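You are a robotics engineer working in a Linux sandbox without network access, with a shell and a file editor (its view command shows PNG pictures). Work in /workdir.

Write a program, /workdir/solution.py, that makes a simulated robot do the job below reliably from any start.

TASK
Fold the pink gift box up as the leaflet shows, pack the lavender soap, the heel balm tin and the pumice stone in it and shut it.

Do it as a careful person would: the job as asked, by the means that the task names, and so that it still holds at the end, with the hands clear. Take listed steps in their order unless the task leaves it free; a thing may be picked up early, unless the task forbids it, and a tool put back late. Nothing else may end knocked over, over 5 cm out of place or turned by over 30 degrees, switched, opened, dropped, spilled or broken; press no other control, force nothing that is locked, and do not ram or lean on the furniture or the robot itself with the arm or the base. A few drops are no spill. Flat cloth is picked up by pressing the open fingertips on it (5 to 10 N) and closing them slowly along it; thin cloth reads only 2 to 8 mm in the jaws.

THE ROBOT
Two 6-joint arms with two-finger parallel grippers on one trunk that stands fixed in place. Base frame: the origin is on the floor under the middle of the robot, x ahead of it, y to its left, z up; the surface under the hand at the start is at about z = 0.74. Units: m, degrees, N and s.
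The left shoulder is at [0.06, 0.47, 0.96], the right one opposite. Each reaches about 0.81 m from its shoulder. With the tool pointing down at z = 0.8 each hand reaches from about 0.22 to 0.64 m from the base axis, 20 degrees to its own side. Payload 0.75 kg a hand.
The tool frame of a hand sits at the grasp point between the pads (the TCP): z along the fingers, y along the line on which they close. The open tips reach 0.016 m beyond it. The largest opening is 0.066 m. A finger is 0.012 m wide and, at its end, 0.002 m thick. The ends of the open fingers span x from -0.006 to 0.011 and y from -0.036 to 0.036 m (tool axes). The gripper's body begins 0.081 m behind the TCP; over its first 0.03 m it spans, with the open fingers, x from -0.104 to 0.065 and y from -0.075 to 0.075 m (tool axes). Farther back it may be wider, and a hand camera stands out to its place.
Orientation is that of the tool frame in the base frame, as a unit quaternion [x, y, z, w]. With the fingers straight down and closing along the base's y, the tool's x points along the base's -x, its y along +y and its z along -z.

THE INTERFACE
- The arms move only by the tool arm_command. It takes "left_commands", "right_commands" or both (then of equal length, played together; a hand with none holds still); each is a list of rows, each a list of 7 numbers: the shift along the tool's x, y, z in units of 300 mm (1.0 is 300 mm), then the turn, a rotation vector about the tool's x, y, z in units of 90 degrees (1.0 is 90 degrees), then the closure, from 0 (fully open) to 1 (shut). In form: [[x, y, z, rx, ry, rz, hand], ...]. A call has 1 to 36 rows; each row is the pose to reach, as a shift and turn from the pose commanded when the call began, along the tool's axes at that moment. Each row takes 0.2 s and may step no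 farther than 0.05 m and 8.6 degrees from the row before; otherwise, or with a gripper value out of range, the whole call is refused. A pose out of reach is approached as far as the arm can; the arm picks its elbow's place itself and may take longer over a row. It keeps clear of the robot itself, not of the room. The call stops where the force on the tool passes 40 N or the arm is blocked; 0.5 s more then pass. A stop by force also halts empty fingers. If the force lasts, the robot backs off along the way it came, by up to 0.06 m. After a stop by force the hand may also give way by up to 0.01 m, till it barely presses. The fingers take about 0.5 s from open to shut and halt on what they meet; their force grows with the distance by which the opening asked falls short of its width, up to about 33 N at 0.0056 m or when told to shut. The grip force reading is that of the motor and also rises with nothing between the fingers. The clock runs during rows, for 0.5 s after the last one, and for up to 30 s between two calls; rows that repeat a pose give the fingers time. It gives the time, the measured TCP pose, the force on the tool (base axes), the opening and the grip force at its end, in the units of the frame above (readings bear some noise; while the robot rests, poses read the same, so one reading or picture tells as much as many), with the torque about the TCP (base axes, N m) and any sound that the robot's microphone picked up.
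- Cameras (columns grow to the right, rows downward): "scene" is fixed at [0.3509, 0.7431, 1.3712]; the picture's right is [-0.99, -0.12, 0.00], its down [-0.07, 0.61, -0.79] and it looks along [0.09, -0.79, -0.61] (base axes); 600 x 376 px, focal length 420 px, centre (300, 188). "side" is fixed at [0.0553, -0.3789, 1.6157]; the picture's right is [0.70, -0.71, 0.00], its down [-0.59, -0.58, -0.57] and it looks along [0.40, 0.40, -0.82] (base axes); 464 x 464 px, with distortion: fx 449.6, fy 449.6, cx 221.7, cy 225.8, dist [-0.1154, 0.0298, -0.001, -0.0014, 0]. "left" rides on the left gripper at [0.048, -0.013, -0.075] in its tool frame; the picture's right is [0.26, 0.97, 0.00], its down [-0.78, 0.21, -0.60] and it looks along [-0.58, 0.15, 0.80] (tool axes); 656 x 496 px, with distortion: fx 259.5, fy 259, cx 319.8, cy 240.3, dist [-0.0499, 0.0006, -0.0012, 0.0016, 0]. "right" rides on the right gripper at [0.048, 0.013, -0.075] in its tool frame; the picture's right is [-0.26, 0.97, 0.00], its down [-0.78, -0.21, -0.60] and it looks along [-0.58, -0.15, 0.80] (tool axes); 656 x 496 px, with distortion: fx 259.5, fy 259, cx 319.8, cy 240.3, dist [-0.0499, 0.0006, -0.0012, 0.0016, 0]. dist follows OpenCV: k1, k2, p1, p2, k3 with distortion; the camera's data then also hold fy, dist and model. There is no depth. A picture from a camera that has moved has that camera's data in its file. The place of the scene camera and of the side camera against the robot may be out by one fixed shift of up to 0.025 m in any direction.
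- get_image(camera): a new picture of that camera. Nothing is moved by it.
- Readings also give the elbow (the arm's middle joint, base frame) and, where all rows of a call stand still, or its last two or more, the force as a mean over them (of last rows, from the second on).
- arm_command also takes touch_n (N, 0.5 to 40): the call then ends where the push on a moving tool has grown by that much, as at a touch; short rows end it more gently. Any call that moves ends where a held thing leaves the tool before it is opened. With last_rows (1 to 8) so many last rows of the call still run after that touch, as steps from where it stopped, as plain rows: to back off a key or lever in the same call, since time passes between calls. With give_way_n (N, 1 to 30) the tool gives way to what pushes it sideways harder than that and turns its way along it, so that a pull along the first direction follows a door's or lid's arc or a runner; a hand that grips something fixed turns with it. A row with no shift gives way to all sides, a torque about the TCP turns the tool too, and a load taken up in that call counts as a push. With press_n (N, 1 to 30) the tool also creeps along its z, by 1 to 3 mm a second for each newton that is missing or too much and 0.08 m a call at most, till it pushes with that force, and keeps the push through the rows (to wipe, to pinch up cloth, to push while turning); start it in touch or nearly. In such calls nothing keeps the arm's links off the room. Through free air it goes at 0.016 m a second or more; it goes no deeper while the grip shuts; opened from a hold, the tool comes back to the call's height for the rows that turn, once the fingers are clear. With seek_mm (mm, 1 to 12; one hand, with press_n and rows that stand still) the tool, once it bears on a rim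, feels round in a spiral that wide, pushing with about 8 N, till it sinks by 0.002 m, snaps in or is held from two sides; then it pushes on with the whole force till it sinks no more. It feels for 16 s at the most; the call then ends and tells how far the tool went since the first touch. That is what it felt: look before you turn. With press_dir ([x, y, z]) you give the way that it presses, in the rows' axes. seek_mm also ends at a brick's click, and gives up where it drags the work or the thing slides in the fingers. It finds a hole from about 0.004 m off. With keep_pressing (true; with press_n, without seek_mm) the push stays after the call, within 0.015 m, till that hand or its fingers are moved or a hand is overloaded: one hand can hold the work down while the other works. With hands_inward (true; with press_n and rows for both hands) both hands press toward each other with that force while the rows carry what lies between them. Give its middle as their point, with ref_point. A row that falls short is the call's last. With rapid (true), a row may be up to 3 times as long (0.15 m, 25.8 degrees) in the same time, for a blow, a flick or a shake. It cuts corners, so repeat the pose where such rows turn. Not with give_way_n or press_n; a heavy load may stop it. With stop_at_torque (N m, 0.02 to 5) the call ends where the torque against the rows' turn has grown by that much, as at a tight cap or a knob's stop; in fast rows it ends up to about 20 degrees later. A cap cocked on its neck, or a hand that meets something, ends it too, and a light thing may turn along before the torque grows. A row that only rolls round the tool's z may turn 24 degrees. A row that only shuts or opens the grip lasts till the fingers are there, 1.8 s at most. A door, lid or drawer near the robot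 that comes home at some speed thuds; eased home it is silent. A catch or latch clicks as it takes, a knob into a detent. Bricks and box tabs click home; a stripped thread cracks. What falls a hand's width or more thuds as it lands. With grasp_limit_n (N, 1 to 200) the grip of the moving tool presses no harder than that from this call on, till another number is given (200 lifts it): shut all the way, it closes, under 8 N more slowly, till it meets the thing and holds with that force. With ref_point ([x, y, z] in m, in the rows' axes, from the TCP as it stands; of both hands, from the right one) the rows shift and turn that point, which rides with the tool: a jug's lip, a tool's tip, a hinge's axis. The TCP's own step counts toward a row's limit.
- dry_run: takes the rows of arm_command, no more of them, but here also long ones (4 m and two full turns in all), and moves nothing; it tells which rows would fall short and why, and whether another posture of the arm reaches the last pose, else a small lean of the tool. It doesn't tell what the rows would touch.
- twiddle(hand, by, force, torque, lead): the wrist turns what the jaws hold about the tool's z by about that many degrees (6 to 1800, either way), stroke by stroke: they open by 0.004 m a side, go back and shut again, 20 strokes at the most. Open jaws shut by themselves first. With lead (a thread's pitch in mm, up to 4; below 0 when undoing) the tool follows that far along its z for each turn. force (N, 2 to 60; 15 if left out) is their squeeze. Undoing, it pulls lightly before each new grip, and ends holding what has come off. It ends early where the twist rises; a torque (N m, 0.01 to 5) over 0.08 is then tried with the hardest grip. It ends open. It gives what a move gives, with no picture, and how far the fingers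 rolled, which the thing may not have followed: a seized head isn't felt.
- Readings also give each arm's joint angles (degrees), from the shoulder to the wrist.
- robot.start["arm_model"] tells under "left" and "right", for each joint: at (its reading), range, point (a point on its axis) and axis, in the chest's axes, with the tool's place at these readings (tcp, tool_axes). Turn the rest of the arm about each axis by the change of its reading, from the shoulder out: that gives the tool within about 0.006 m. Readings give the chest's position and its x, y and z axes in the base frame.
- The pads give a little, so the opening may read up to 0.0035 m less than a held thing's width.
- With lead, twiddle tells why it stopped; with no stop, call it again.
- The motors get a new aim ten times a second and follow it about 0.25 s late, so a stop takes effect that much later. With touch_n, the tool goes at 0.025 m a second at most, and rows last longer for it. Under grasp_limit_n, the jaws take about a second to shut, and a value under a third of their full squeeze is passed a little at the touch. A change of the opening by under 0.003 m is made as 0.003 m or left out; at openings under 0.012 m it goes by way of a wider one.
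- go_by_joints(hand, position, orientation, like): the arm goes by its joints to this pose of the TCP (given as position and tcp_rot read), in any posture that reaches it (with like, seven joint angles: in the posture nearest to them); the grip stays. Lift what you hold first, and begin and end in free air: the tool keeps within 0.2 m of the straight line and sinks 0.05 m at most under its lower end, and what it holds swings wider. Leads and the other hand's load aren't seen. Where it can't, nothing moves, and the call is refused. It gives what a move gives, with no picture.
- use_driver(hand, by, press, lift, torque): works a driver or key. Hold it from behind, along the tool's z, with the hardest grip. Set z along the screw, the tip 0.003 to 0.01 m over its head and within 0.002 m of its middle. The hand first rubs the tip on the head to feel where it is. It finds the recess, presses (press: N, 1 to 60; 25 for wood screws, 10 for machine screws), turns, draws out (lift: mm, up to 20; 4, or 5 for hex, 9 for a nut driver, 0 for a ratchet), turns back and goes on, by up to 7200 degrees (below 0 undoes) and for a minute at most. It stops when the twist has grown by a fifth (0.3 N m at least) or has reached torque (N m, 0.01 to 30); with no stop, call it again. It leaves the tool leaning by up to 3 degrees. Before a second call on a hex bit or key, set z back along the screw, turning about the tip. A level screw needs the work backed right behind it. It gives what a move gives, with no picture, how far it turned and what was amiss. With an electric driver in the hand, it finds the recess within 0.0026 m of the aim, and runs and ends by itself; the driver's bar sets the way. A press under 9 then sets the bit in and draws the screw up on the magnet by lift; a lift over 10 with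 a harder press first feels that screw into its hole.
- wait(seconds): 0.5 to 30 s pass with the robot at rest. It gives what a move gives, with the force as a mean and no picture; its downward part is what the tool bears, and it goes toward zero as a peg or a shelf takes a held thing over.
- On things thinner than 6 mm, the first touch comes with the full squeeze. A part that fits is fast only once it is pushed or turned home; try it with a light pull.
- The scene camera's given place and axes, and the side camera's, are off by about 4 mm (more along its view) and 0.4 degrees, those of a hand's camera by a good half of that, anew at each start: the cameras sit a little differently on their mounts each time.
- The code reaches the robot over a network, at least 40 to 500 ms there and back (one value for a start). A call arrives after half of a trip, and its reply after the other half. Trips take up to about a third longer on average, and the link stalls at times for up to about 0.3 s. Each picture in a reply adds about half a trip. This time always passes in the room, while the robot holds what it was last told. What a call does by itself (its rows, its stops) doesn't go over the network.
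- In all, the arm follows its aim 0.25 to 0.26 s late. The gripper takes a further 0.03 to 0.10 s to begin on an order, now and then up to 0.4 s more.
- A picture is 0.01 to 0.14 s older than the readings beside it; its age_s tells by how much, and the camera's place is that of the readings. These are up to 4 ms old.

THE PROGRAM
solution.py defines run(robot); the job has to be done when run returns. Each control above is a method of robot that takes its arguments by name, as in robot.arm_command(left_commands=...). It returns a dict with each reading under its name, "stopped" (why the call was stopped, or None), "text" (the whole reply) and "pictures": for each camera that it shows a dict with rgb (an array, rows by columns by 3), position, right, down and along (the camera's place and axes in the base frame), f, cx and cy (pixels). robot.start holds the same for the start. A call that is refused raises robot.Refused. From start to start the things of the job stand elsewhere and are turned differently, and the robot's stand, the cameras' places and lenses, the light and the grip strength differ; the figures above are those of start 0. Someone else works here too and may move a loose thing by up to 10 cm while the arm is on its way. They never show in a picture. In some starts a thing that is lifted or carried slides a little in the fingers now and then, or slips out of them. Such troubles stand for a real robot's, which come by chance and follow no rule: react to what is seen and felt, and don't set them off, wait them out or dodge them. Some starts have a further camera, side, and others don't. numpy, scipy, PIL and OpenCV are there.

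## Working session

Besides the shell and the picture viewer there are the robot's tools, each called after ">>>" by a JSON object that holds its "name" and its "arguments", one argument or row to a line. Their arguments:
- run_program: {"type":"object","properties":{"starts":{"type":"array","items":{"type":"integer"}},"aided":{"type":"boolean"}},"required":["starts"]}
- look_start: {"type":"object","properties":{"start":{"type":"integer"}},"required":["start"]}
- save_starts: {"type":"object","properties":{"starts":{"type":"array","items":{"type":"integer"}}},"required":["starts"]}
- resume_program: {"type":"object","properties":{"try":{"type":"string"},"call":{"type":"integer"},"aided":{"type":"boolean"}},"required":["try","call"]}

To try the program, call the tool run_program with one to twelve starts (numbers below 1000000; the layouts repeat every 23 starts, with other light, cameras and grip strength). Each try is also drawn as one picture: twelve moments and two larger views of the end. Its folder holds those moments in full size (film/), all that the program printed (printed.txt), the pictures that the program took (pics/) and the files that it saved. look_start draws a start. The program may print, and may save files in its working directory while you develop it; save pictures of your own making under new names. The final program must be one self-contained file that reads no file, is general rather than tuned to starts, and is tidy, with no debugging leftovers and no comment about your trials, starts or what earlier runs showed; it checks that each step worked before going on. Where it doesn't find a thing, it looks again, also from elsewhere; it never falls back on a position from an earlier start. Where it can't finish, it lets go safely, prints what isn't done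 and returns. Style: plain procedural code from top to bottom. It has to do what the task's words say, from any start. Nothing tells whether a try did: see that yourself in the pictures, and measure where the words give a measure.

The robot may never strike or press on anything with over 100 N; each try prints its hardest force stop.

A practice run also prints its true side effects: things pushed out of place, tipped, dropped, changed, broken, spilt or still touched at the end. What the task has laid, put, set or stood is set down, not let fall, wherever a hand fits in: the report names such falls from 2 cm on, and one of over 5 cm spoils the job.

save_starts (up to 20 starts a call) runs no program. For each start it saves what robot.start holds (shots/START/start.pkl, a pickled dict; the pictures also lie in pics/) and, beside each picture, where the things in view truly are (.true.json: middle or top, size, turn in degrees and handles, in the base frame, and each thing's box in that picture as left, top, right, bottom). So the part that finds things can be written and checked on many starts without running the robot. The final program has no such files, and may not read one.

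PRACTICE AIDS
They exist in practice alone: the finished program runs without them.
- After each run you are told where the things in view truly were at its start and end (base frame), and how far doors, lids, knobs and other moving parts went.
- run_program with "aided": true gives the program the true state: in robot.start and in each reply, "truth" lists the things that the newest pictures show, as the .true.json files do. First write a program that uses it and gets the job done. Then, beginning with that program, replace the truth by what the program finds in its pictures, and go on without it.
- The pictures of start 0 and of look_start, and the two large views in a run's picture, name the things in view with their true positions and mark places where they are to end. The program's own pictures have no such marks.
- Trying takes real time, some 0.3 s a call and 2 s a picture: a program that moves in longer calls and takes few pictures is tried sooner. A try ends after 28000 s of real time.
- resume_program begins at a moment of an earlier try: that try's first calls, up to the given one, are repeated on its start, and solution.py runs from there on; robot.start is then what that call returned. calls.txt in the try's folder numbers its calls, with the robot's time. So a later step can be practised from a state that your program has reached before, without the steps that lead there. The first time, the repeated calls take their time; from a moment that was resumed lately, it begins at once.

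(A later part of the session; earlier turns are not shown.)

```bash
cd /workdir; python3 -c "
import pickle, numpy as np, cv2
rows=[]
for i in (3,26,21,20):
    s=pickle.load(open(f'shots/{i}/start.pkl','rb'))
    r=[]
    for c in ('scene','side','left','right'):
        im=s['pictures'][c]['rgb'][:,:,::-1]
        r.append(cv2.resize(im,(int(im.shape[1]*376/im.shape[0]),376)))
    rows.append(np.hstack(r))
cv2.imwrite('v/a.png',np.vstack(rows))
"; python3 - <<'E'
import json,glob
for i in (39,):
    T={}
    for f in glob.glob(f'/workdir/shots/{i}/pics/*.true.json'):
        for t in json.load(open(f))['things']: T[t['name']]=t
    for t in T.values(): print(t)
names=set()
for f in glob.glob(f'/workdir/shots/*/pics/*.true.json'):
    for t in json.load(open(f))['things']: names.add(t['name'])
print(names)
E
```

```text
{'name': 'pink gift box', 'centre': [0.369, 0.016, 0.741], 'size': [0.183, 0.153, 0.003], 'yaw': -10.0, 'tilt': 0, 'foot_top_z': [0.74, 0.743], 'box': [194, 2, 345, 194]}
{'name': 'lavender soap', 'centre': [0.624, -0.249, 0.752], 'size': [0.072, 0.046, 0.025], 'yaw': -94.0, 'tilt': 0, 'foot_top_z': [0.74, 0.765]}
{'name': 'pink gift box inside', 'top': [0.369, 0.018, 0.743], 'size': [0.156, 0.116], 'yaw': -10.0}
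{'name': 'heel balm tin', 'centre': [0.535, -0.245, 0.752], 'size': [0.052, 0.049, 0.024], 'yaw': -60.0, 'tilt': 0, 'foot_top_z': [0.74, 0.764], 'box': [67, 171, 98, 180]}
{'name': 'pumice stone', 'centre': [0.458, -0.216, 0.751], 'size': [0.062, 0.041, 0.022], 'yaw': -94.0, 'tilt': 0, 'foot_top_z': [0.74, 0.762], 'box': [68, 127, 119, 162]}
{'name': 'pink gift box inner wall', 'centre': [0.343, -0.137, 0.741], 'handles': [[0.34, -0.152, 0.741]], 'moves': 'turns', 'axis': [-0.99, 0.17, 0.0], 'pivot': [0.347, -0.114, 0.741], 'now': 0.0, 'shut_open': [90.0, 0.0], 'box': [114, -31, 171, 141]}
{'name': 'pink gift box back wall', 'centre': [0.386, 0.115, 0.741], 'moves': 'turns', 'axis': [0.99, -0.17, 0.0], 'pivot': [0.382, 0.091, 0.741], 'now': -0.0, 'shut_open': [90.0, 0.0], 'box': [293, 66, 381, 203]}
{'name': 'pink gift box wall top', 'centre': [0.348, -0.11, 0.741], 'moves': 'turns', 'axis': [-0.99, 0.17, 0.0], 'pivot': [0.348, -0.107, 0.741], 'now': -0.0, 'shut_open': [90.0, 0.0], 'box': [156, -14, 176, 141]}
{'name': 'pink gift box left back ear', 'centre': [0.272, 0.134, 0.741], 'handles': [[0.285, 0.153, 0.741]], 'moves': 'turns', 'axis': [0.99, -0.17, 0.0], 'pivot': [0.266, 0.107, 0.741], 'now': 0.0, 'shut_open': [90.0, 0.0], 'box': [342, 21, 397, 82]}
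{'name': 'pink gift box left side', 'centre': [0.255, 0.035, 0.741], 'moves': 'turns', 'axis': [0.17, 0.99, 0.0], 'pivot': [0.279, 0.031, 0.741], 'now': 0.0, 'shut_open': [90.0, 0.0], 'box': [219, -48, 361, 66]}
{'name': 'pink gift box front wall', 'centre': [0.352, -0.083, 0.741], 'moves': 'turns', 'axis': [-0.99, 0.17, 0.0], 'pivot': [0.356, -0.06, 0.741], 'now': -0.0, 'shut_open': [90.0, 0.0], 'box': [160, -17, 220, 156]}
{'name': 'pink gift box lid', 'centre': [0.402, 0.209, 0.741], 'moves': 'turns', 'axis': [0.99, -0.17, 0.0], 'pivot': [0.39, 0.139, 0.741], 'now': 0.0, 'shut_open': [90.0, 0.0], 'box': [323, 87, 467, 227]}
{'name': 'pink gift box left lid wing', 'centre': [0.298, 0.23, 0.741], 'handles': [[0.287, 0.243, 0.741]], 'moves': 'turns', 'axis': [0.17, 0.99, 0.0], 'pivot': [0.316, 0.224, 0.741], 'now': 0.0, 'shut_open': [90.0, 0.0], 'box': [382, 72, 474, 133]}
{'name': 'pink gift box right front ear', 'centre': [0.466, -0.104, 0.741], 'handles': [[0.458, -0.126, 0.741]], 'moves': 'turns', 'axis': [-0.99, 0.17, 0.0], 'pivot': [0.471, -0.076, 0.741], 'now': -0.0, 'shut_open': [90.0, 0.0], 'box': [153, 142, 196, 170]}
{'name': 'pink gift box right back ear', 'centre': [0.499, 0.095, 0.741], 'handles': [[0.499, 0.116, 0.741]], 'moves': 'turns', 'axis': [0.99, -0.17, 0.0], 'pivot': [0.496, 0.069, 0.741], 'now': 0.0, 'shut_open': [90.0, 0.0], 'box': [282, 194, 322, 223]}
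{'name': 'pink gift box left front ear', 'centre': [0.238, -0.066, 0.741], 'handles': [[0.244, -0.09, 0.741]], 'moves': 'turns', 'axis': [-0.99, 0.17, 0.0], 'pivot': [0.242, -0.037, 0.741], 'now': -0.0, 'shut_open': [90.0, 0.0], 'box': [167, -56, 232, 7]}
{'pink gift box front wall', 'pink gift box right side', 'lavender soap', 'pink gift box right back ear', 'heel balm tin', 'leaflet', 'pink gift box left side', 'pumice stone', 'pink gift box left back ear', 'pink gift box left lid wing', 'pink gift box inside', 'pink gift box', 'pink gift box back wall', 'pink gift box wall top', 'pink gift box right lid wing', 'pink gift box inner wall', 'pink gift box left front ear', 'pink gift box lid flap', 'pink gift box right front ear', 'pink gift box lid'}
```

View /workdir/v/a.png

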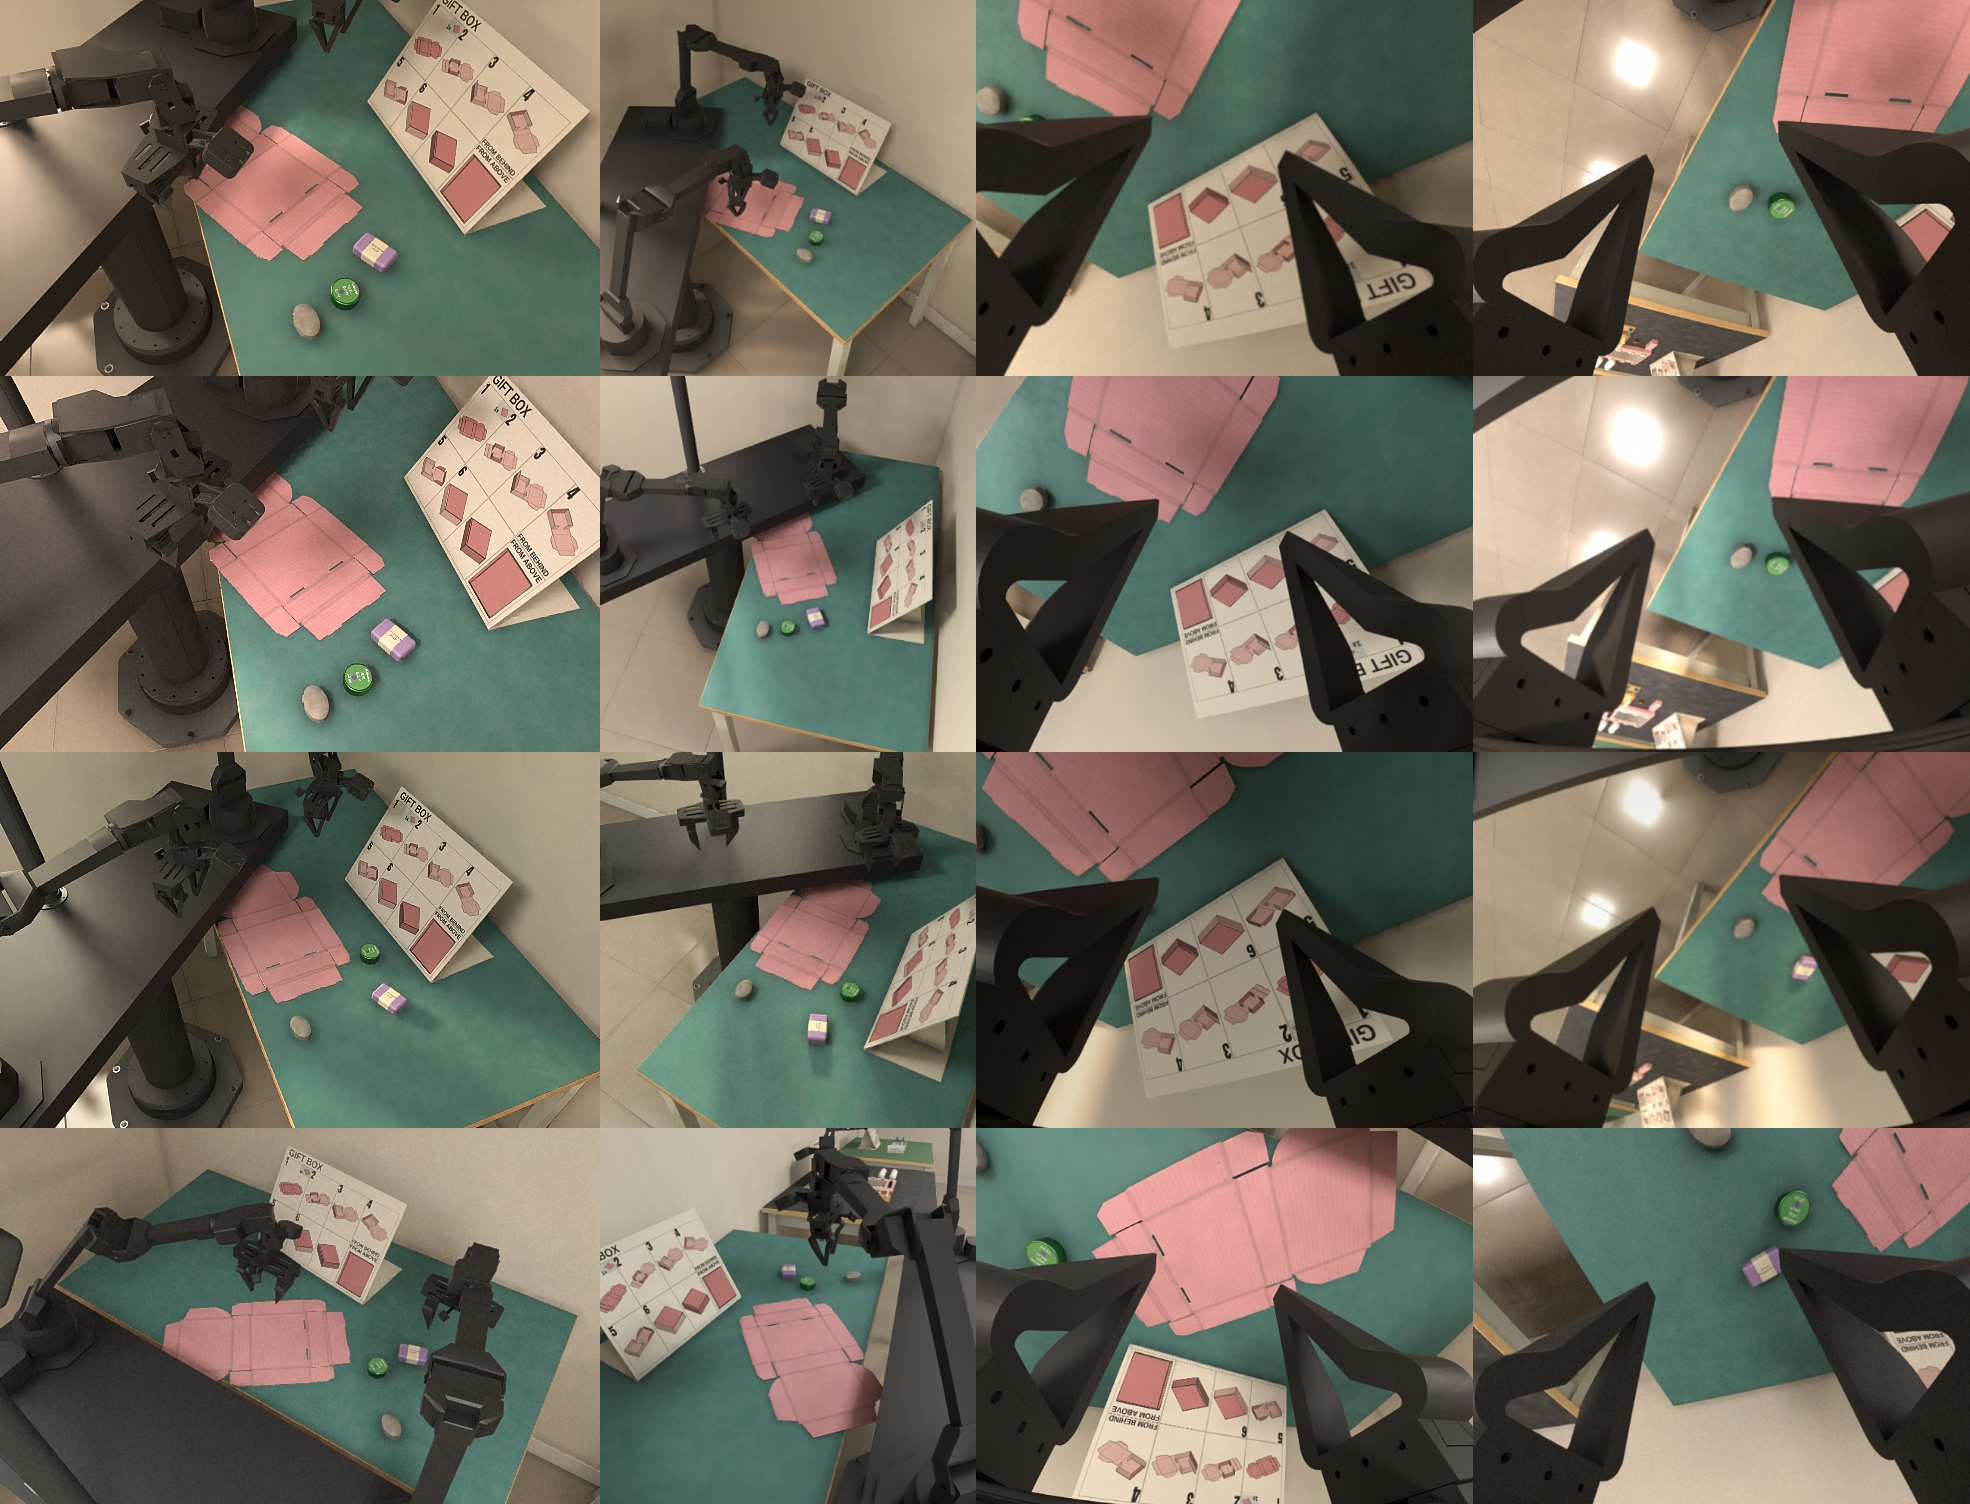

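```bash
cd /workdir; python3 - <<'E'
import json,glob,numpy as np
acc={}
for i in range(40):
    T={}
    for f in glob.glob(f'/workdir/shots/{i}/pics/*.true.json'):
        for t in json.load(open(f))['things']: T[t['name']]=t
    if 'leaflet' in T: print(i,T['leaflet'])
    b=T['pink gift box']; 
    d=np.array(T['pink gift box lid']['pivot'][:2])-np.array(T['pink gift box inner wall']['pivot'][:2]) if 'pink gift box lid' in T and 'pink gift box inner wall' in T else None
    if d is None: continue
    a=np.arctan2(d[1],d[0])-np.pi/2
    R=np.array([[np.cos(a),-np.sin(a),0],[np.sin(a),np.cos(a),0],[0,0,1]])
    for n,t in T.items():
        if not n.startswith('pink') : continue
        for k in ('centre','pivot','handles','axis','top'):
            if k in t:
                v=np.array(t[k]).reshape(-1,3)[0]
                acc.setdefault((n,k),[]).append(R.T@(v-(0 if k=='axis' else np.array(b['centre']))))
        if 'shut_open' in t: acc.setdefault((n,'so'),[]).append(np.array(t['shut_open'])/1000)
for k in sorted(acc): print(k,len(acc[k]),np.round(np.mean(acc[k],0)*1000,1),np.round(np.std(acc[k],0)*1000,1))
E
```

```text
3 {'name': 'leaflet', 'centre': [0.65, 0.4, 0.873], 'size': [0.42, 0.193, 0.265], 'yaw': -43.0, 'tilt': 0, 'foot_top_z': [0.74, 1.005], 'box': [227, 149, 605, 459]}
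21 {'name': 'leaflet', 'centre': [0.637, 0.409, 0.873], 'size': [0.42, 0.193, 0.265], 'yaw': -40.0, 'tilt': 0, 'foot_top_z': [0.74, 1.005], 'box': [197, 140, 553, 456]}
('pink gift box', 'centre') 35 [0. 0. 0.] [0. 0. 0.]
('pink gift box back wall', 'axis') 35 [ 1.e+03 -6.e-01  0.e+00] [2.5 3.1 0. ]
('pink gift box back wall', 'centre') 35 [1.000e-01 1.007e+02 0.000e+00] [0.5 0.3 0. ]
('pink gift box back wall', 'pivot') 35 [ 0.  76.5  0. ] [0.4 0.4 0. ]
('pink gift box back wall', 'so') 35 [90.  0.] [0. 0.]
('pink gift box front wall', 'axis') 35 [-1.e+03  6.e-01  0.e+00] [2.5 3.1 0. ]
('pink gift box front wall', 'centre') 35 [-1.000e-01 -1.008e+02  0.000e+00] [0.4 0.4 0. ]
('pink gift box front wall', 'pivot') 35 [  0.1 -76.8   0. ] [0.4 0.4 0. ]
('pink gift box front wall', 'so') 35 [90.  0.] [0. 0.]
('pink gift box inner wall', 'axis') 35 [-1.e+03  6.e-01  0.e+00] [2.5 3.1 0. ]
('pink gift box inner wall', 'centre') 35 [-1.000e-01 -1.551e+02  0.000e+00] [0.5 0.3 0. ]
('pink gift box inner wall', 'handles') 35 [  -0.2 -170.7    0. ] [0.4 0.4 0. ]
('pink gift box inner wall', 'pivot') 35 [   0.  -131.4    0. ] [0.4 0.3 0. ]
('pink gift box inner wall', 'so') 35 [90.  0.] [0. 0.]
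('pink gift box inside', 'top') 35 [-0.1  1.6  2. ] [0.4 0.5 0. ]
('pink gift box left back ear', 'axis') 35 [ 1.e+03 -6.e-01  0.e+00] [2.5 3.1 0. ]
('pink gift box left back ear', 'centre') 35 [-115.4  100.2    0. ] [0.4 0.4 0. ]
('pink gift box left back ear', 'handles') 35 [-105.7  120.6    0. ] [0.5 0.4 0. ]
('pink gift box left back ear', 'pivot') 35 [-116.3   73.3    0. ] [0.5 0.4 0. ]
('pink gift box left back ear', 'so') 35 [90.  0.] [0. 0.]
('pink gift box left front ear', 'axis') 35 [-1.e+03  6.e-01  0.e+00] [2.5 3.1 0. ]
('pink gift box left front ear', 'centre') 35 [-115.6 -102.4    0. ] [0.4 0.4 0. ]
('pink gift box left front ear', 'handles') 35 [-105.7 -125.3    0. ] [0.4 0.3 0. ]
('pink gift box left front ear', 'pivot') 35 [-116.2  -73.4    0. ] [0.5 0.4 0. ]
('pink gift box left front ear', 'so') 35 [90.  0.] [0. 0.]
('pink gift box left lid wing', 'axis') 27 [5.000e-01 9.998e+02 0.000e+00] [3.3 2.7 0. ]
('pink gift box left lid wing', 'centre') 27 [-105.3  199.3    0. ] [0.5 0.4 0. ]
('pink gift box left lid wing', 'handles') 27 [-118.8  210.2    0. ] [0.6 0.3 0. ]
('pink gift box left lid wing', 'pivot') 27 [-87.1 196.4   0. ] [0.4 0.4 0. ]
('pink gift box left lid wing', 'so') 27 [90.  0.] [0. 0.]
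('pink gift box left side', 'axis') 35 [6.e-01 1.e+03 0.e+00] [3.1 2.5 0. ]
('pink gift box left side', 'centre') 35 [-115.7   -0.     0. ] [0.5 0.4 0. ]
('pink gift box left side', 'pivot') 35 [-91.6  -0.1   0. ] [0.5 0.4 0. ]
('pink gift box left side', 'so') 35 [90.  0.] [0. 0.]
('pink gift box lid', 'axis') 35 [ 1.e+03 -6.e-01  0.e+00] [2.5 3.1 0. ]
('pink gift box lid', 'centre') 35 [  0.  196.4   0. ] [0.5 0.4 0. ]
('pink gift box lid', 'pivot') 35 [  0.  124.5   0. ] [0.4 0.4 0. ]
('pink gift box lid', 'so') 35 [90.  0.] [0. 0.]
('pink gift box lid flap', 'axis') 2 [9.986e+02 7.000e-01 0.000e+00] [1.4 2.4 0. ]
('pink gift box lid flap', 'centre') 2 [  0.  287.5   0. ] [0.6 0.6 0. ]
('pink gift box lid flap', 'handles') 2 [-2.000e-01  2.995e+02  0.000e+00] [0.3 0.5 0. ]
('pink gift box lid flap', 'pivot') 2 [2.000e-01 2.674e+02 0.000e+00] [0.1 0.6 0. ]
('pink gift box lid flap', 'so') 2 [90.  0.] [0. 0.]
('pink gift box right back ear', 'axis') 30 [ 1.0001e+03 -9.0000e-01  0.0000e+00] [2.3 3.2 0. ]
('pink gift box right back ear', 'centre') 30 [115.5 100.    0. ] [0.4 0.4 0. ]
('pink gift box right back ear', 'handles') 30 [111.4 120.7   0. ] [0.5 0.3 0. ]
('pink gift box right back ear', 'pivot') 30 [116.3  73.1   0. ] [0.3 0.4 0. ]
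('pink gift box right back ear', 'so') 30 [90.  0.] [0. 0.]
('pink gift box right front ear', 'axis') 14 [-1.0005e+03  3.0000e-01  0.0000e+00] [2.8 2.3 0. ]
('pink gift box right front ear', 'centre') 14 [ 115.5 -102.3    0. ] [0.4 0.4 0. ]
('pink gift box right front ear', 'handles') 14 [ 111.5 -125.1    0. ] [0.5 0.4 0. ]
('pink gift box right front ear', 'pivot') 14 [116.1 -73.3   0. ] [0.3 0.5 0. ]
('pink gift box right front ear', 'so') 14 [90.  0.] [0. 0.]
('pink gift box right lid wing', 'axis') 3 [ 5.000e-01 -9.984e+02  0.000e+00] [4.9 2.1 0. ]
('pink gift box right lid wing', 'centre') 3 [105.8 199.1   0. ] [0.3 0.1 0. ]
('pink gift box right lid wing', 'handles') 3 [119.  210.3   0. ] [0.2 0.3 0. ]
('pink gift box right lid wing', 'pivot') 3 [ 86.8 196.2   0. ] [0.1 0.3 0. ]
('pink gift box right lid wing', 'so') 3 [90.  0.] [0. 0.]
('pink gift box right side', 'axis') 31 [-8.e-01 -1.e+03  0.e+00] [3.1 2.5 0. ]
('pink gift box right side', 'centre') 31 [115.7  -0.2   0. ] [0.4 0.4 0. ]
('pink gift box right side', 'pivot') 31 [91.5 -0.1  0. ] [0.4 0.3 0. ]
('pink gift box right side', 'so') 31 [90.  0.] [0. 0.]
('pink gift box wall top', 'axis') 33 [-1.e+03  6.e-01  0.e+00] [2.6 2.9 0. ]
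('pink gift box wall top', 'centre') 33 [-1.000e-01 -1.282e+02  0.000e+00] [0.5 0.3 0. ]
('pink gift box wall top', 'pivot') 33 [  -0.  -124.7    0. ] [0.4 0.4 0. ]
('pink gift box wall top', 'so') 33 [90.  0.] [0. 0.]
```

```bash
cd /workdir; cat > lib0.py <<'E'
import numpy as np, pickle
from scipy.spatial.transform import Rotation as Rot
class S: pass
def pose(rep,h): return np.array(rep[h+'_position']), Rot.from_quat(rep[h+'_tcp_rot']).as_matrix()
def init(robot):
    S.r=robot; S.last=robot.start
    S.cmd={h:pose(robot.start,h) for h in ('left','right')}
    S.grip={'left':0.,'right':0.}
def move(h,p,R,grip=None,v=0.03,w=6,**kw):
    p0,R0=S.cmd[h]; g=S.grip[h] if grip is None else grip
    d=R0.T@(np.array(p)-p0); rv=Rot.from_matrix(R0.T@R).as_rotvec()
    n=int(max(1,np.ceil(np.linalg.norm(d)/v),np.ceil(np.degrees(np.linalg.norm(rv))/w)))
    n=min(n,36)
    rows=[list(map(float,[*(d*k/n/0.3),*(rv*k/n/(np.pi/2)),g])) for k in range(1,n+1)]
    rep=S.r.arm_command(**{h+'_commands':rows},**kw)
    S.cmd[h]=(np.array(p),R); S.grip[h]=g; S.last=rep
    return rep
def frame(z,y):
    z=np.array(z,float); z/=np.linalg.norm(z); y=np.array(y,float); y-=z*(y@z); y/=np.linalg.norm(y)
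    return np.column_stack([np.cross(y,z),y,z])
E
cat > solution.py <<'E'
import sys; sys.path.insert(0,'/workdir')
from lib0 import *
import os
def run(robot):
    print(os.getcwd(), os.listdir('.'), [a for a in dir(robot)])
    init(robot)
    rep=move('left',[0.42,0.08,1.0],frame([0,0,-1],[0,1,0])); print(rep['text']); print(rep.keys(), list(rep['pictures']))
    for p,z in (([0.5,0.10,1.0],[0.35,0,-1]),([0.55,0.2,0.98],[0.5,0,-1]),([0.55,0.05,0.98],[0.5,0,-1]),([0.56,0.12,0.92],[0.6,0,-1]),([0.50,0.06,0.92],[0.7,0,-1])):
        try:
            rep=move('left',p,frame(z,[0,1,0])); print(rep['text'])
        except robot.Refused as e: print('ref',e)
        rep=robot.get_image(camera='left'); print(rep['text'][:200])
    for p,z in (([0.40,0.06,0.95],[-0.5,0,-1]),([0.36,-0.05,0.86],[-0.5,0,-1]),([0.42,0.2,0.88],[-0.5,0,-1])):
        rep=move('left',p,frame(z,[0,1,0])); print(rep['text'])
        rep=robot.get_image(camera='left')
E
```

```text
(no output)
```

>>> {"name": "run_program", "arguments": {
  "starts": [0],
  "aided": true
}}

```text
start 0: the program ran to its end; ended at 15 s after 17 calls; force stops 0; side effects: none; picture: runs/003_start0/film.png
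truly, at the start (base frame, m): pink gift box middle [0.387, 0.055, 0.741], turned -22.0 degrees; lavender soap middle [0.637, -0.223, 0.752], turned -93.0 degrees; pink gift box inside top [0.388, 0.056, 0.743], turned -22.0 degrees; heel balm tin middle [0.539, -0.236, 0.752], turned -118.0 degrees; pumice stone middle [0.375, -0.272, 0.751], turned -98.0 degrees; pink gift box left side middle [0.279, 0.097, 0.741], turned to 0.0 degrees (shut 90.0, open 0.0); pink gift box back wall middle [0.424, 0.149, 0.741], turned to -0.0 degrees (shut 90.0, open 0.0); pink gift box left back ear middle [0.316, 0.19, 0.741], turned to 0.0 degrees (shut 90.0, open 0.0); pink gift box front wall middle [0.35, -0.039, 0.741], turned to -0.0 degrees (shut 90.0, open 0.0); pink gift box left front ear middle [0.242, 0.002, 0.741], turned to -0.0 degrees (shut 90.0, open 0.0); pink gift box wall top middle [0.34, -0.064, 0.741], turned to -0.0 degrees (shut 90.0, open 0.0); pink gift box right side middle [0.495, 0.012, 0.741], turned to 0.0 degrees (shut 90.0, open 0.0); pink gift box inner wall middle [0.33, -0.089, 0.741], turned to 0.0 degrees (shut 90.0, open 0.0); pink gift box right back ear middle [0.531, 0.106, 0.741], turned to 0.0 degrees (shut 90.0, open 0.0); pink gift box lid middle [0.459, 0.237, 0.741], turned to 0.0 degrees (shut 90.0, open 0.0); pink gift box right front ear middle [0.457, -0.083, 0.741], turned to -0.0 degrees (shut 90.0, open 0.0)
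truly, at the end (base frame, m): pink gift box middle [0.387, 0.055, 0.741], turned -22.0 degrees; lavender soap middle [0.637, -0.223, 0.752], turned -93.0 degrees; pink gift box inside top [0.388, 0.056, 0.743], turned -22.0 degrees; heel balm tin middle [0.539, -0.236, 0.752], turned -118.0 degrees; pumice stone middle [0.375, -0.272, 0.751], turned -98.0 degrees; pink gift box lid flap middle [0.492, 0.322, 0.741], turned to 0.0 degrees (shut 90.0, open 0.0); pink gift box lid middle [0.459, 0.237, 0.741], turned to 0.0 degrees (shut 90.0, open 0.0); pink gift box left lid wing middle [0.362, 0.279, 0.741], turned to 0.0 degrees (shut 90.0, open 0.0); pink gift box right lid wing middle [0.558, 0.202, 0.741], turned to 0.0 degrees (shut 90.0, open 0.0); pink gift box back wall middle [0.424, 0.149, 0.741], turned to -0.0 degrees (shut 90.0, open 0.0); pink gift box left back ear middle [0.316, 0.19, 0.741], turned to 0.0 degrees (shut 90.0, open 0.0); pink gift box right back ear middle [0.531, 0.106, 0.741], turned to 0.0 degrees (shut 90.0, open 0.0); leaflet middle [0.732, 0.164, 0.873], turned -98.0 degrees; pink gift box left side middle [0.279, 0.097, 0.741], turned to 0.0 degrees (shut 90.0, open 0.0); pink gift box right side middle [0.495, 0.012, 0.741], turned to 0.0 degrees (shut 90.0, open 0.0); pink gift box right front ear middle [0.457, -0.083, 0.741], turned to -0.0 degrees (shut 90.0, open 0.0)
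truly, parts that move: pink gift box left side turns from 90 (shut) to 0 (open) degrees: 0 at the start, 0 to 0 on the way, 0 at the end; pink gift box back wall turns from 90 (shut) to 0 (open) degrees: -0 at the start, -0 to -0 on the way, -0 at the end; pink gift box left back ear turns from 90 (shut) to 0 (open) degrees: 0 at the start, 0 to 0 on the way, 0 at the end; pink gift box front wall turns from 90 (shut) to 0 (open) degrees: -0 at the start, -0 to -0 on the way, -0 at the end; pink gift box left front ear turns from 90 (shut) to 0 (open) degrees: -0 at the start, -0 to -0 on the way, -0 at the end; pink gift box wall top turns from 90 (shut) to 0 (open) degrees: -0 at the start, -0 to -0 on the way, -0 at the end; pink gift box right side turns from 90 (shut) to 0 (open) degrees: 0 at the start, 0 to 0 on the way, 0 at the end; pink gift box inner wall turns from 90 (shut) to 0 (open) degrees: 0 at the start, 0 to 0 on the way, 0 at the end
per_width: 0.066
left_finger_force: 0.0
left_joint angles: [43.3, 59.9, 0.0, 15.8, 19.0, 120.8, 50.1]
left_elbow: [0.271, 0.272, 1.0591]
left hand out of reach, approached as far as the arm can: row 11 (row 11: joint 5 at its end (1 is at the shoulder); short by 0.004 m and 2.0 degrees)
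right_position: [0.4209, -0.3607, 1.0445]
right_tcp_rot: [-0.002, 1.0, -0.005, -0.01]
right_ft_force: [-1.7, -0.3, -0.4]
right_wrist_torque: [0.02, -0.06, 0.04]
right_gripper_width: 0.066
right_finger_force: 0.1
right_joint angles: [16.9, 4.3, 0.0, 87.8, -0.1, 89.3, 16.7]
right_elbow: [0.1381, -0.4459, 1.2548]
left joints allow a turn about the tool's z of: [220.0, -120.0]
chest position: [-0.0001, 0.0002, 0.9601]
chest axes: [[1.0, 0.0, 0.0], [0.0, 1.0, 0.0], [0.0, 0.0, 1.0]]
time_s: 12.2
left_position: [0.4025, 0.0693, 0.9439]
left_tcp_rot: [-0.001, 0.978, -0.004, -0.208]
left_ft_force: [-3.4, 3.4, 0.5]
left_wrist_torque: [-0.05, -0.12, -0.02]
left_gripper_width: 0.066
left_finger_force: 0.1
left_joint angles: [43.3, 61.1, 0.0, 14.7, 19.3, 120.5, 50.9]
left_elbow: [0.2721, 0.2699, 1.053]
left hand out of reach, approached as far as the arm can: row 1 (row 1: the arm is stretched; short by 0.021 m and 0.0 degrees)
right_position: [0.4209, -0.3607, 1.0445]
right_tcp_rot: [-0.002, 1.0, -0.005, -0.01]
right_ft_force: [-1.9, 0.5, -0.9]
right_wrist_torque: [0.07, -0.08, 0.03]
right_gripper_width: 0.066
right_finger_force: 0.0
right_joint angles: [16.9, 4.3, 0.0, 87.8, -0.1, 89.3, 16.7]
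right_elbow: [0.1381, -0.4459, 1.2548]
left joints allow a turn about the tool's z of: [220.0, -120.0]
chest position: [-0.0001, 0.0002, 0.9601]
chest axes: [[1.0, 0.0, 0.0], [0.0, 1.0, 0.0], [0.0, 0.0, 1.0]]
time_s: 14.8
left_position: [0.4597, 0.3177, 0.9565]
left_tcp_rot: [-0.002, 0.976, -0.007, -0.216]
left_ft_force: [10.0, -3.7, -1.0]
left_wrist_torque: [-0.06, -0.08, 0.06]
left_gripper_width: 0.066
left_finger_force: 0.0
left_joint angles: [17.2, 32.2, 0.0, 66.4, 8.2, 105.2, 17.7]
left_elbow: [0.2609, 0.4081, 1.1821]
right_position: [0.4209, -0.3607, 1.0445]
right_tcp_rot: [-0.002, 1.0, -0.005, -0.01]
right_ft_force: [-1.4, -0.7, -1.0]
right_wrist_torque: [0.04, -0.06, 0.01]
right_gripper_width: 0.066
right_finger_force: 0.0
right_joint angles: [16.9, 4.3, 0.0, 87.8, -0.1, 89.3, 16.7]
right_elbow: [0.1381, -0.4459, 1.2548]
left joints allow a turn about the tool's z of: [190.0, -150.0]
chest position: [-0.0001, 0.0002, 0.9601]
chest axes: [[1.0, 0.0, 0.0], [0.0, 1.0, 0.0], [0.0, 0.0, 1.0]]
```

```bash
cd /workdir; ls -R runs/003_start0; head -70 runs/003_start0/printed.txt; cat runs/003_start0/calls.txt; python3 -c "
import cv2,glob,numpy as np
fs=sorted(glob.glob('runs/003_start0/pics/*left.png'));print(fs)
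ims=[cv2.imread(f) for f in fs]
while len(ims)%3: ims.append(ims[0]*0)
cv2.imwrite('v/a.png',np.vstack([np.hstack(ims[i:i+3]) for i in range(0,len(ims),3)]))
"
```

```text
runs/003_start0:
calls.txt
film
film.png
pics
printed.txt
solution.py

runs/003_start0/film:
00_0s.png
01_0s.png
02_6s.png
03_6s.png
04_6s.png
05_6s.png
06_11s.png
07_11s.png
08_11s.png
09_11s.png
10_15s.png
11_15s.png

runs/003_start0/pics:
000_left.json
000_left.png
000_right.json
000_right.png
000_scene.json
000_scene.png
000_side.json
000_side.png
003_left.json
003_left.png
005_left.json
005_left.png
008_left.json
008_left.png
010_left.json
010_left.png
012_left.json
012_left.png
015_left.json
015_left.png
017_left.json
017_left.png
019_left.json
019_left.png
/workdir/runs/003_start0 ['.link', 'solution.py', 'printed.txt', 'pics'] ['Refused', '__class__', '__copy__', '__deepcopy__', '__delattr__', '__dict__', '__dir__', '__doc__', '__eq__', '__firstlineno__', '__format__', '__ge__', '__getattr__', '__getattribute__', '__getstate__', '__gt__', '__hash__', '__init__', '__init_subclass__', '__le__', '__lt__', '__module__', '__ne__', '__new__', '__reduce__', '__reduce_ex__', '__repr__', '__setattr__', '__sizeof__', '__static_attributes__', '__str__', '__subclasshook__', '__weakref__', '_answer', '_n', 'start']
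time_s: 1.2
left_position: [0.4177, 0.08, 1.003]
left_tcp_rot: [0.0, 1.0, 0.0, 0.0]
left_ft_force: [-9.7, 8.9, -4.2]
left_wrist_torque: [-0.11, 0.03, 0.07]
left_gripper_width: 0.066
left_finger_force: 0.1
left_joint angles: [47.4, 38.3, 0.0, 43.3, 0.1, 98.5, 47.3]
left_elbow: [0.2173, 0.2989, 1.1592]
right_position: [0.4209, -0.3606, 1.0445]
right_tcp_rot: [-0.002, 1.0, -0.004, -0.01]
right_ft_force: [-2.0, 0.0, -0.5]
right_wrist_torque: [0.07, -0.1, 0.03]
right_gripper_width: 0.066
right_finger_force: 0.1
right_joint angles: [16.9, 4.3, 0.0, 87.8, -0.1, 89.3, 16.7]
right_elbow: [0.1381, -0.4459, 1.2548]
left joints allow a turn about the tool's z of: [220.0, -120.0]
chest position: [-0.0001, 0.0002, 0.9601]
chest axes: [[1.0, 0.0, 0.0], [0.0, 1.0, 0.0], [0.0, 0.0, 1.0]]
dict_keys(['stopped', 'text', 'time_s', 'left_position', 'left_tcp_rot', 'left_ft_force', 'left_wrist_torque', 'left_gripper_width', 'left_finger_force', 'left_joint angles', 'left_elbow', 'right_position', 'right_tcp_rot', 'right_ft_force', 'right_wrist_torque', 'right_gripper_width', 'right_finger_force', 'right_joint angles', 'right_elbow', "left joints allow a turn about the tool's z of", 'chest position', 'chest axes', 'truth', 'pictures']) []
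time_s: 2.5
left_position: [0.4992, 0.0967, 0.9891]
left_tcp_rot: [0.0, 0.988, 0.004, 0.156]
left_ft_force: [10.1, -10.4, 2.5]
left_wrist_torque: [0.01, 0.16, 0.11]
left_gripper_width: 0.066
left_finger_force: 0.2
left_joint angles: [44.8, 38.4, 0.0, 47.6, -13.0, 81.6, 45.2]
left_elbow: [0.2249, 0.306, 1.158]
right_position: [0.4209, -0.3606, 1.0445]
right_tcp_rot: [-0.002, 1.0, -0.004, -0.01]
right_ft_force: [-1.8, -1.0, -0.7]
right_wrist_torque: [0.1, -0.07, 0.03]
right_gripper_width: 0.066
right_finger_force: 0.0
right_joint angles: [16.9, 4.3, 0.0, 87.8, -0.1, 89.3, 16.7]
right_elbow: [0.1381, -0.4459, 1.2548]
left joints allow a turn about the tool's z of: [220.0, -130.0]
chest position: [-0.0001, 0.0002, 0.9601]
chest axes: [[1.0, 0.0, 0.0], [0.0, 1.0, 0.0], [0.0, 0.0, 1.0]]
taken
time_s: 4.0
left_position: [0.5493, 0.1987, 0.9702]
left_tcp_rot: [-0.003, 0.976, -0.001, 0.218]
left_ft_force: [7.4, -6.5, -0.4]
left_wrist_torque: [-0.01, 0.1, 0.04]
left_gripper_width: 0.066
left_finger_force: 0.1
left_joint angles: [33.9, 27.3, 0.0, 71.9, -15.8, 60.4, 39.6]
left_elbow: [0.2179, 0.364, 1.1988]
right_position: [0.4209, -0.3606, 1.0445]
right_tcp_rot: [-0.002, 1.0, -0.004, -0.01]
right_ft_force: [-2.5, -0.9, -1.3]
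right_wrist_torque: [0.07, -0.1, 0.04]
right_gripper_width: 0.066
right_finger_force: 0.0
right_joint angles: [16.9, 4.3, 0.0, 87.8, -0.1, 89.3, 16.7]
right_elbow: [0.1381, -0.4459, 1.2548]
left joints allow a turn about the tool's z of: [210.0, -130.0]
chest position: [-0.0001, 0.0002, 0.9601]
chest axes: [[1.0, 0.0, 0.0], [0.0, 1.0, 0.0], [0.0, 0.0, 1.0]]
taken
time_s: 5.9
left_position: [0.5495, 0.0634, 0.9818]
left_tcp_rot: [-0.004, 0.974, -0.002, 0.227]
left_ft_force: [-4.6, 4.2, -0.5]
left_wrist_torque: [-0.1, -0.04, 0.03]
left_gripper_width: 0.066
1 1.2 s arm_command
2 2.5 s arm_command
3 2.6 s get_image
4 4.0 s arm_command
5 4.0 s get_image
6 5.9 s arm_command
7 5.9 s get_image
8 7.3 s arm_command
9 7.4 s get_image
10 8.6 s arm_command
11 8.6 s get_image
12 11.4 s arm_command
13 11.4 s get_image
14 12.2 s arm_command
15 12.3 s get_image
16 14.8 s arm_command
17 14.8 s get_image
['runs/003_start0/pics/000_left.png', 'runs/003_start0/pics/003_left.png', 'runs/003_start0/pics/005_left.png', 'runs/003_start0/pics/008_left.png', 'runs/003_start0/pics/010_left.png', 'runs/003_start0/pics/012_left.png', 'runs/003_start0/pics/015_left.png', 'runs/003_start0/pics/017_left.png', 'runs/003_start0/pics/019_left.png']
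```

View /workdir/v/a.png

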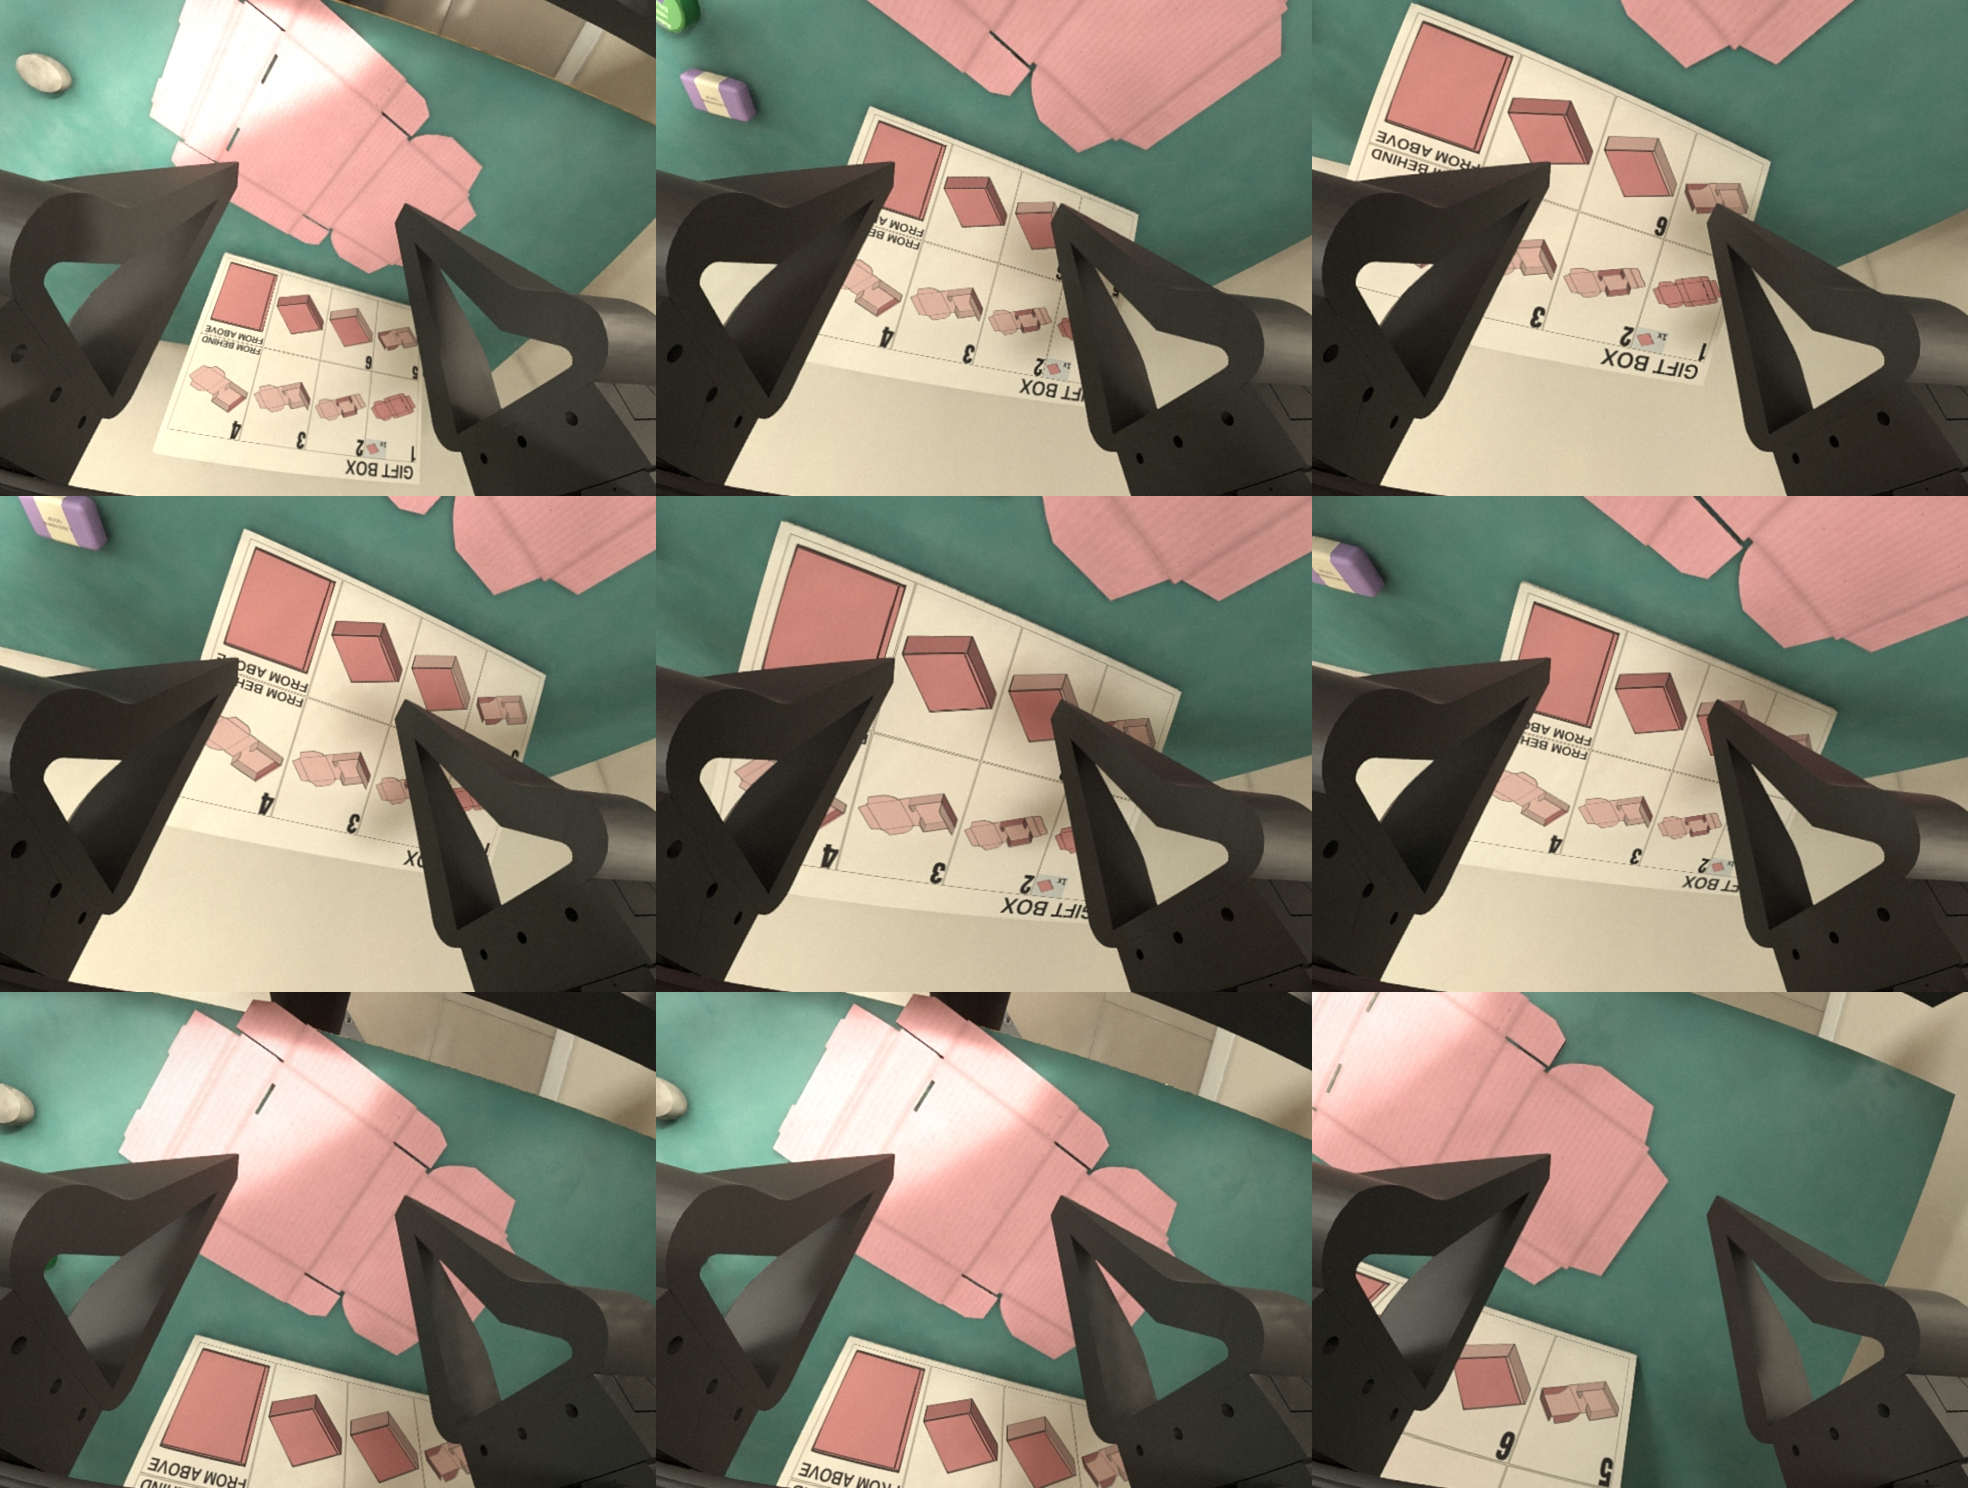

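```bash
cd /workdir; python3 -c "
import cv2,numpy as np
def crop(f,x0,y0,x1,y1,s=6):
    im=cv2.imread('runs/003_start0/pics/%s_left.png'%f)[y0:y1,x0:x1]
    return cv2.resize(cv2.rotate(im,cv2.ROTATE_180),(630,420),interpolation=cv2.INTER_CUBIC)
a=[crop('005',330,260,420,320),crop('010',303,300,403,366),crop('010',195,280,312,358),crop('008',195,215,300,285),crop('019',220,375,320,441),crop('019',130,340,240,425)]
cv2.imwrite('v/a.png',np.vstack([np.hstack(a[:3]),np.hstack(a[3:])]))
"
```

```text
(no output)
```

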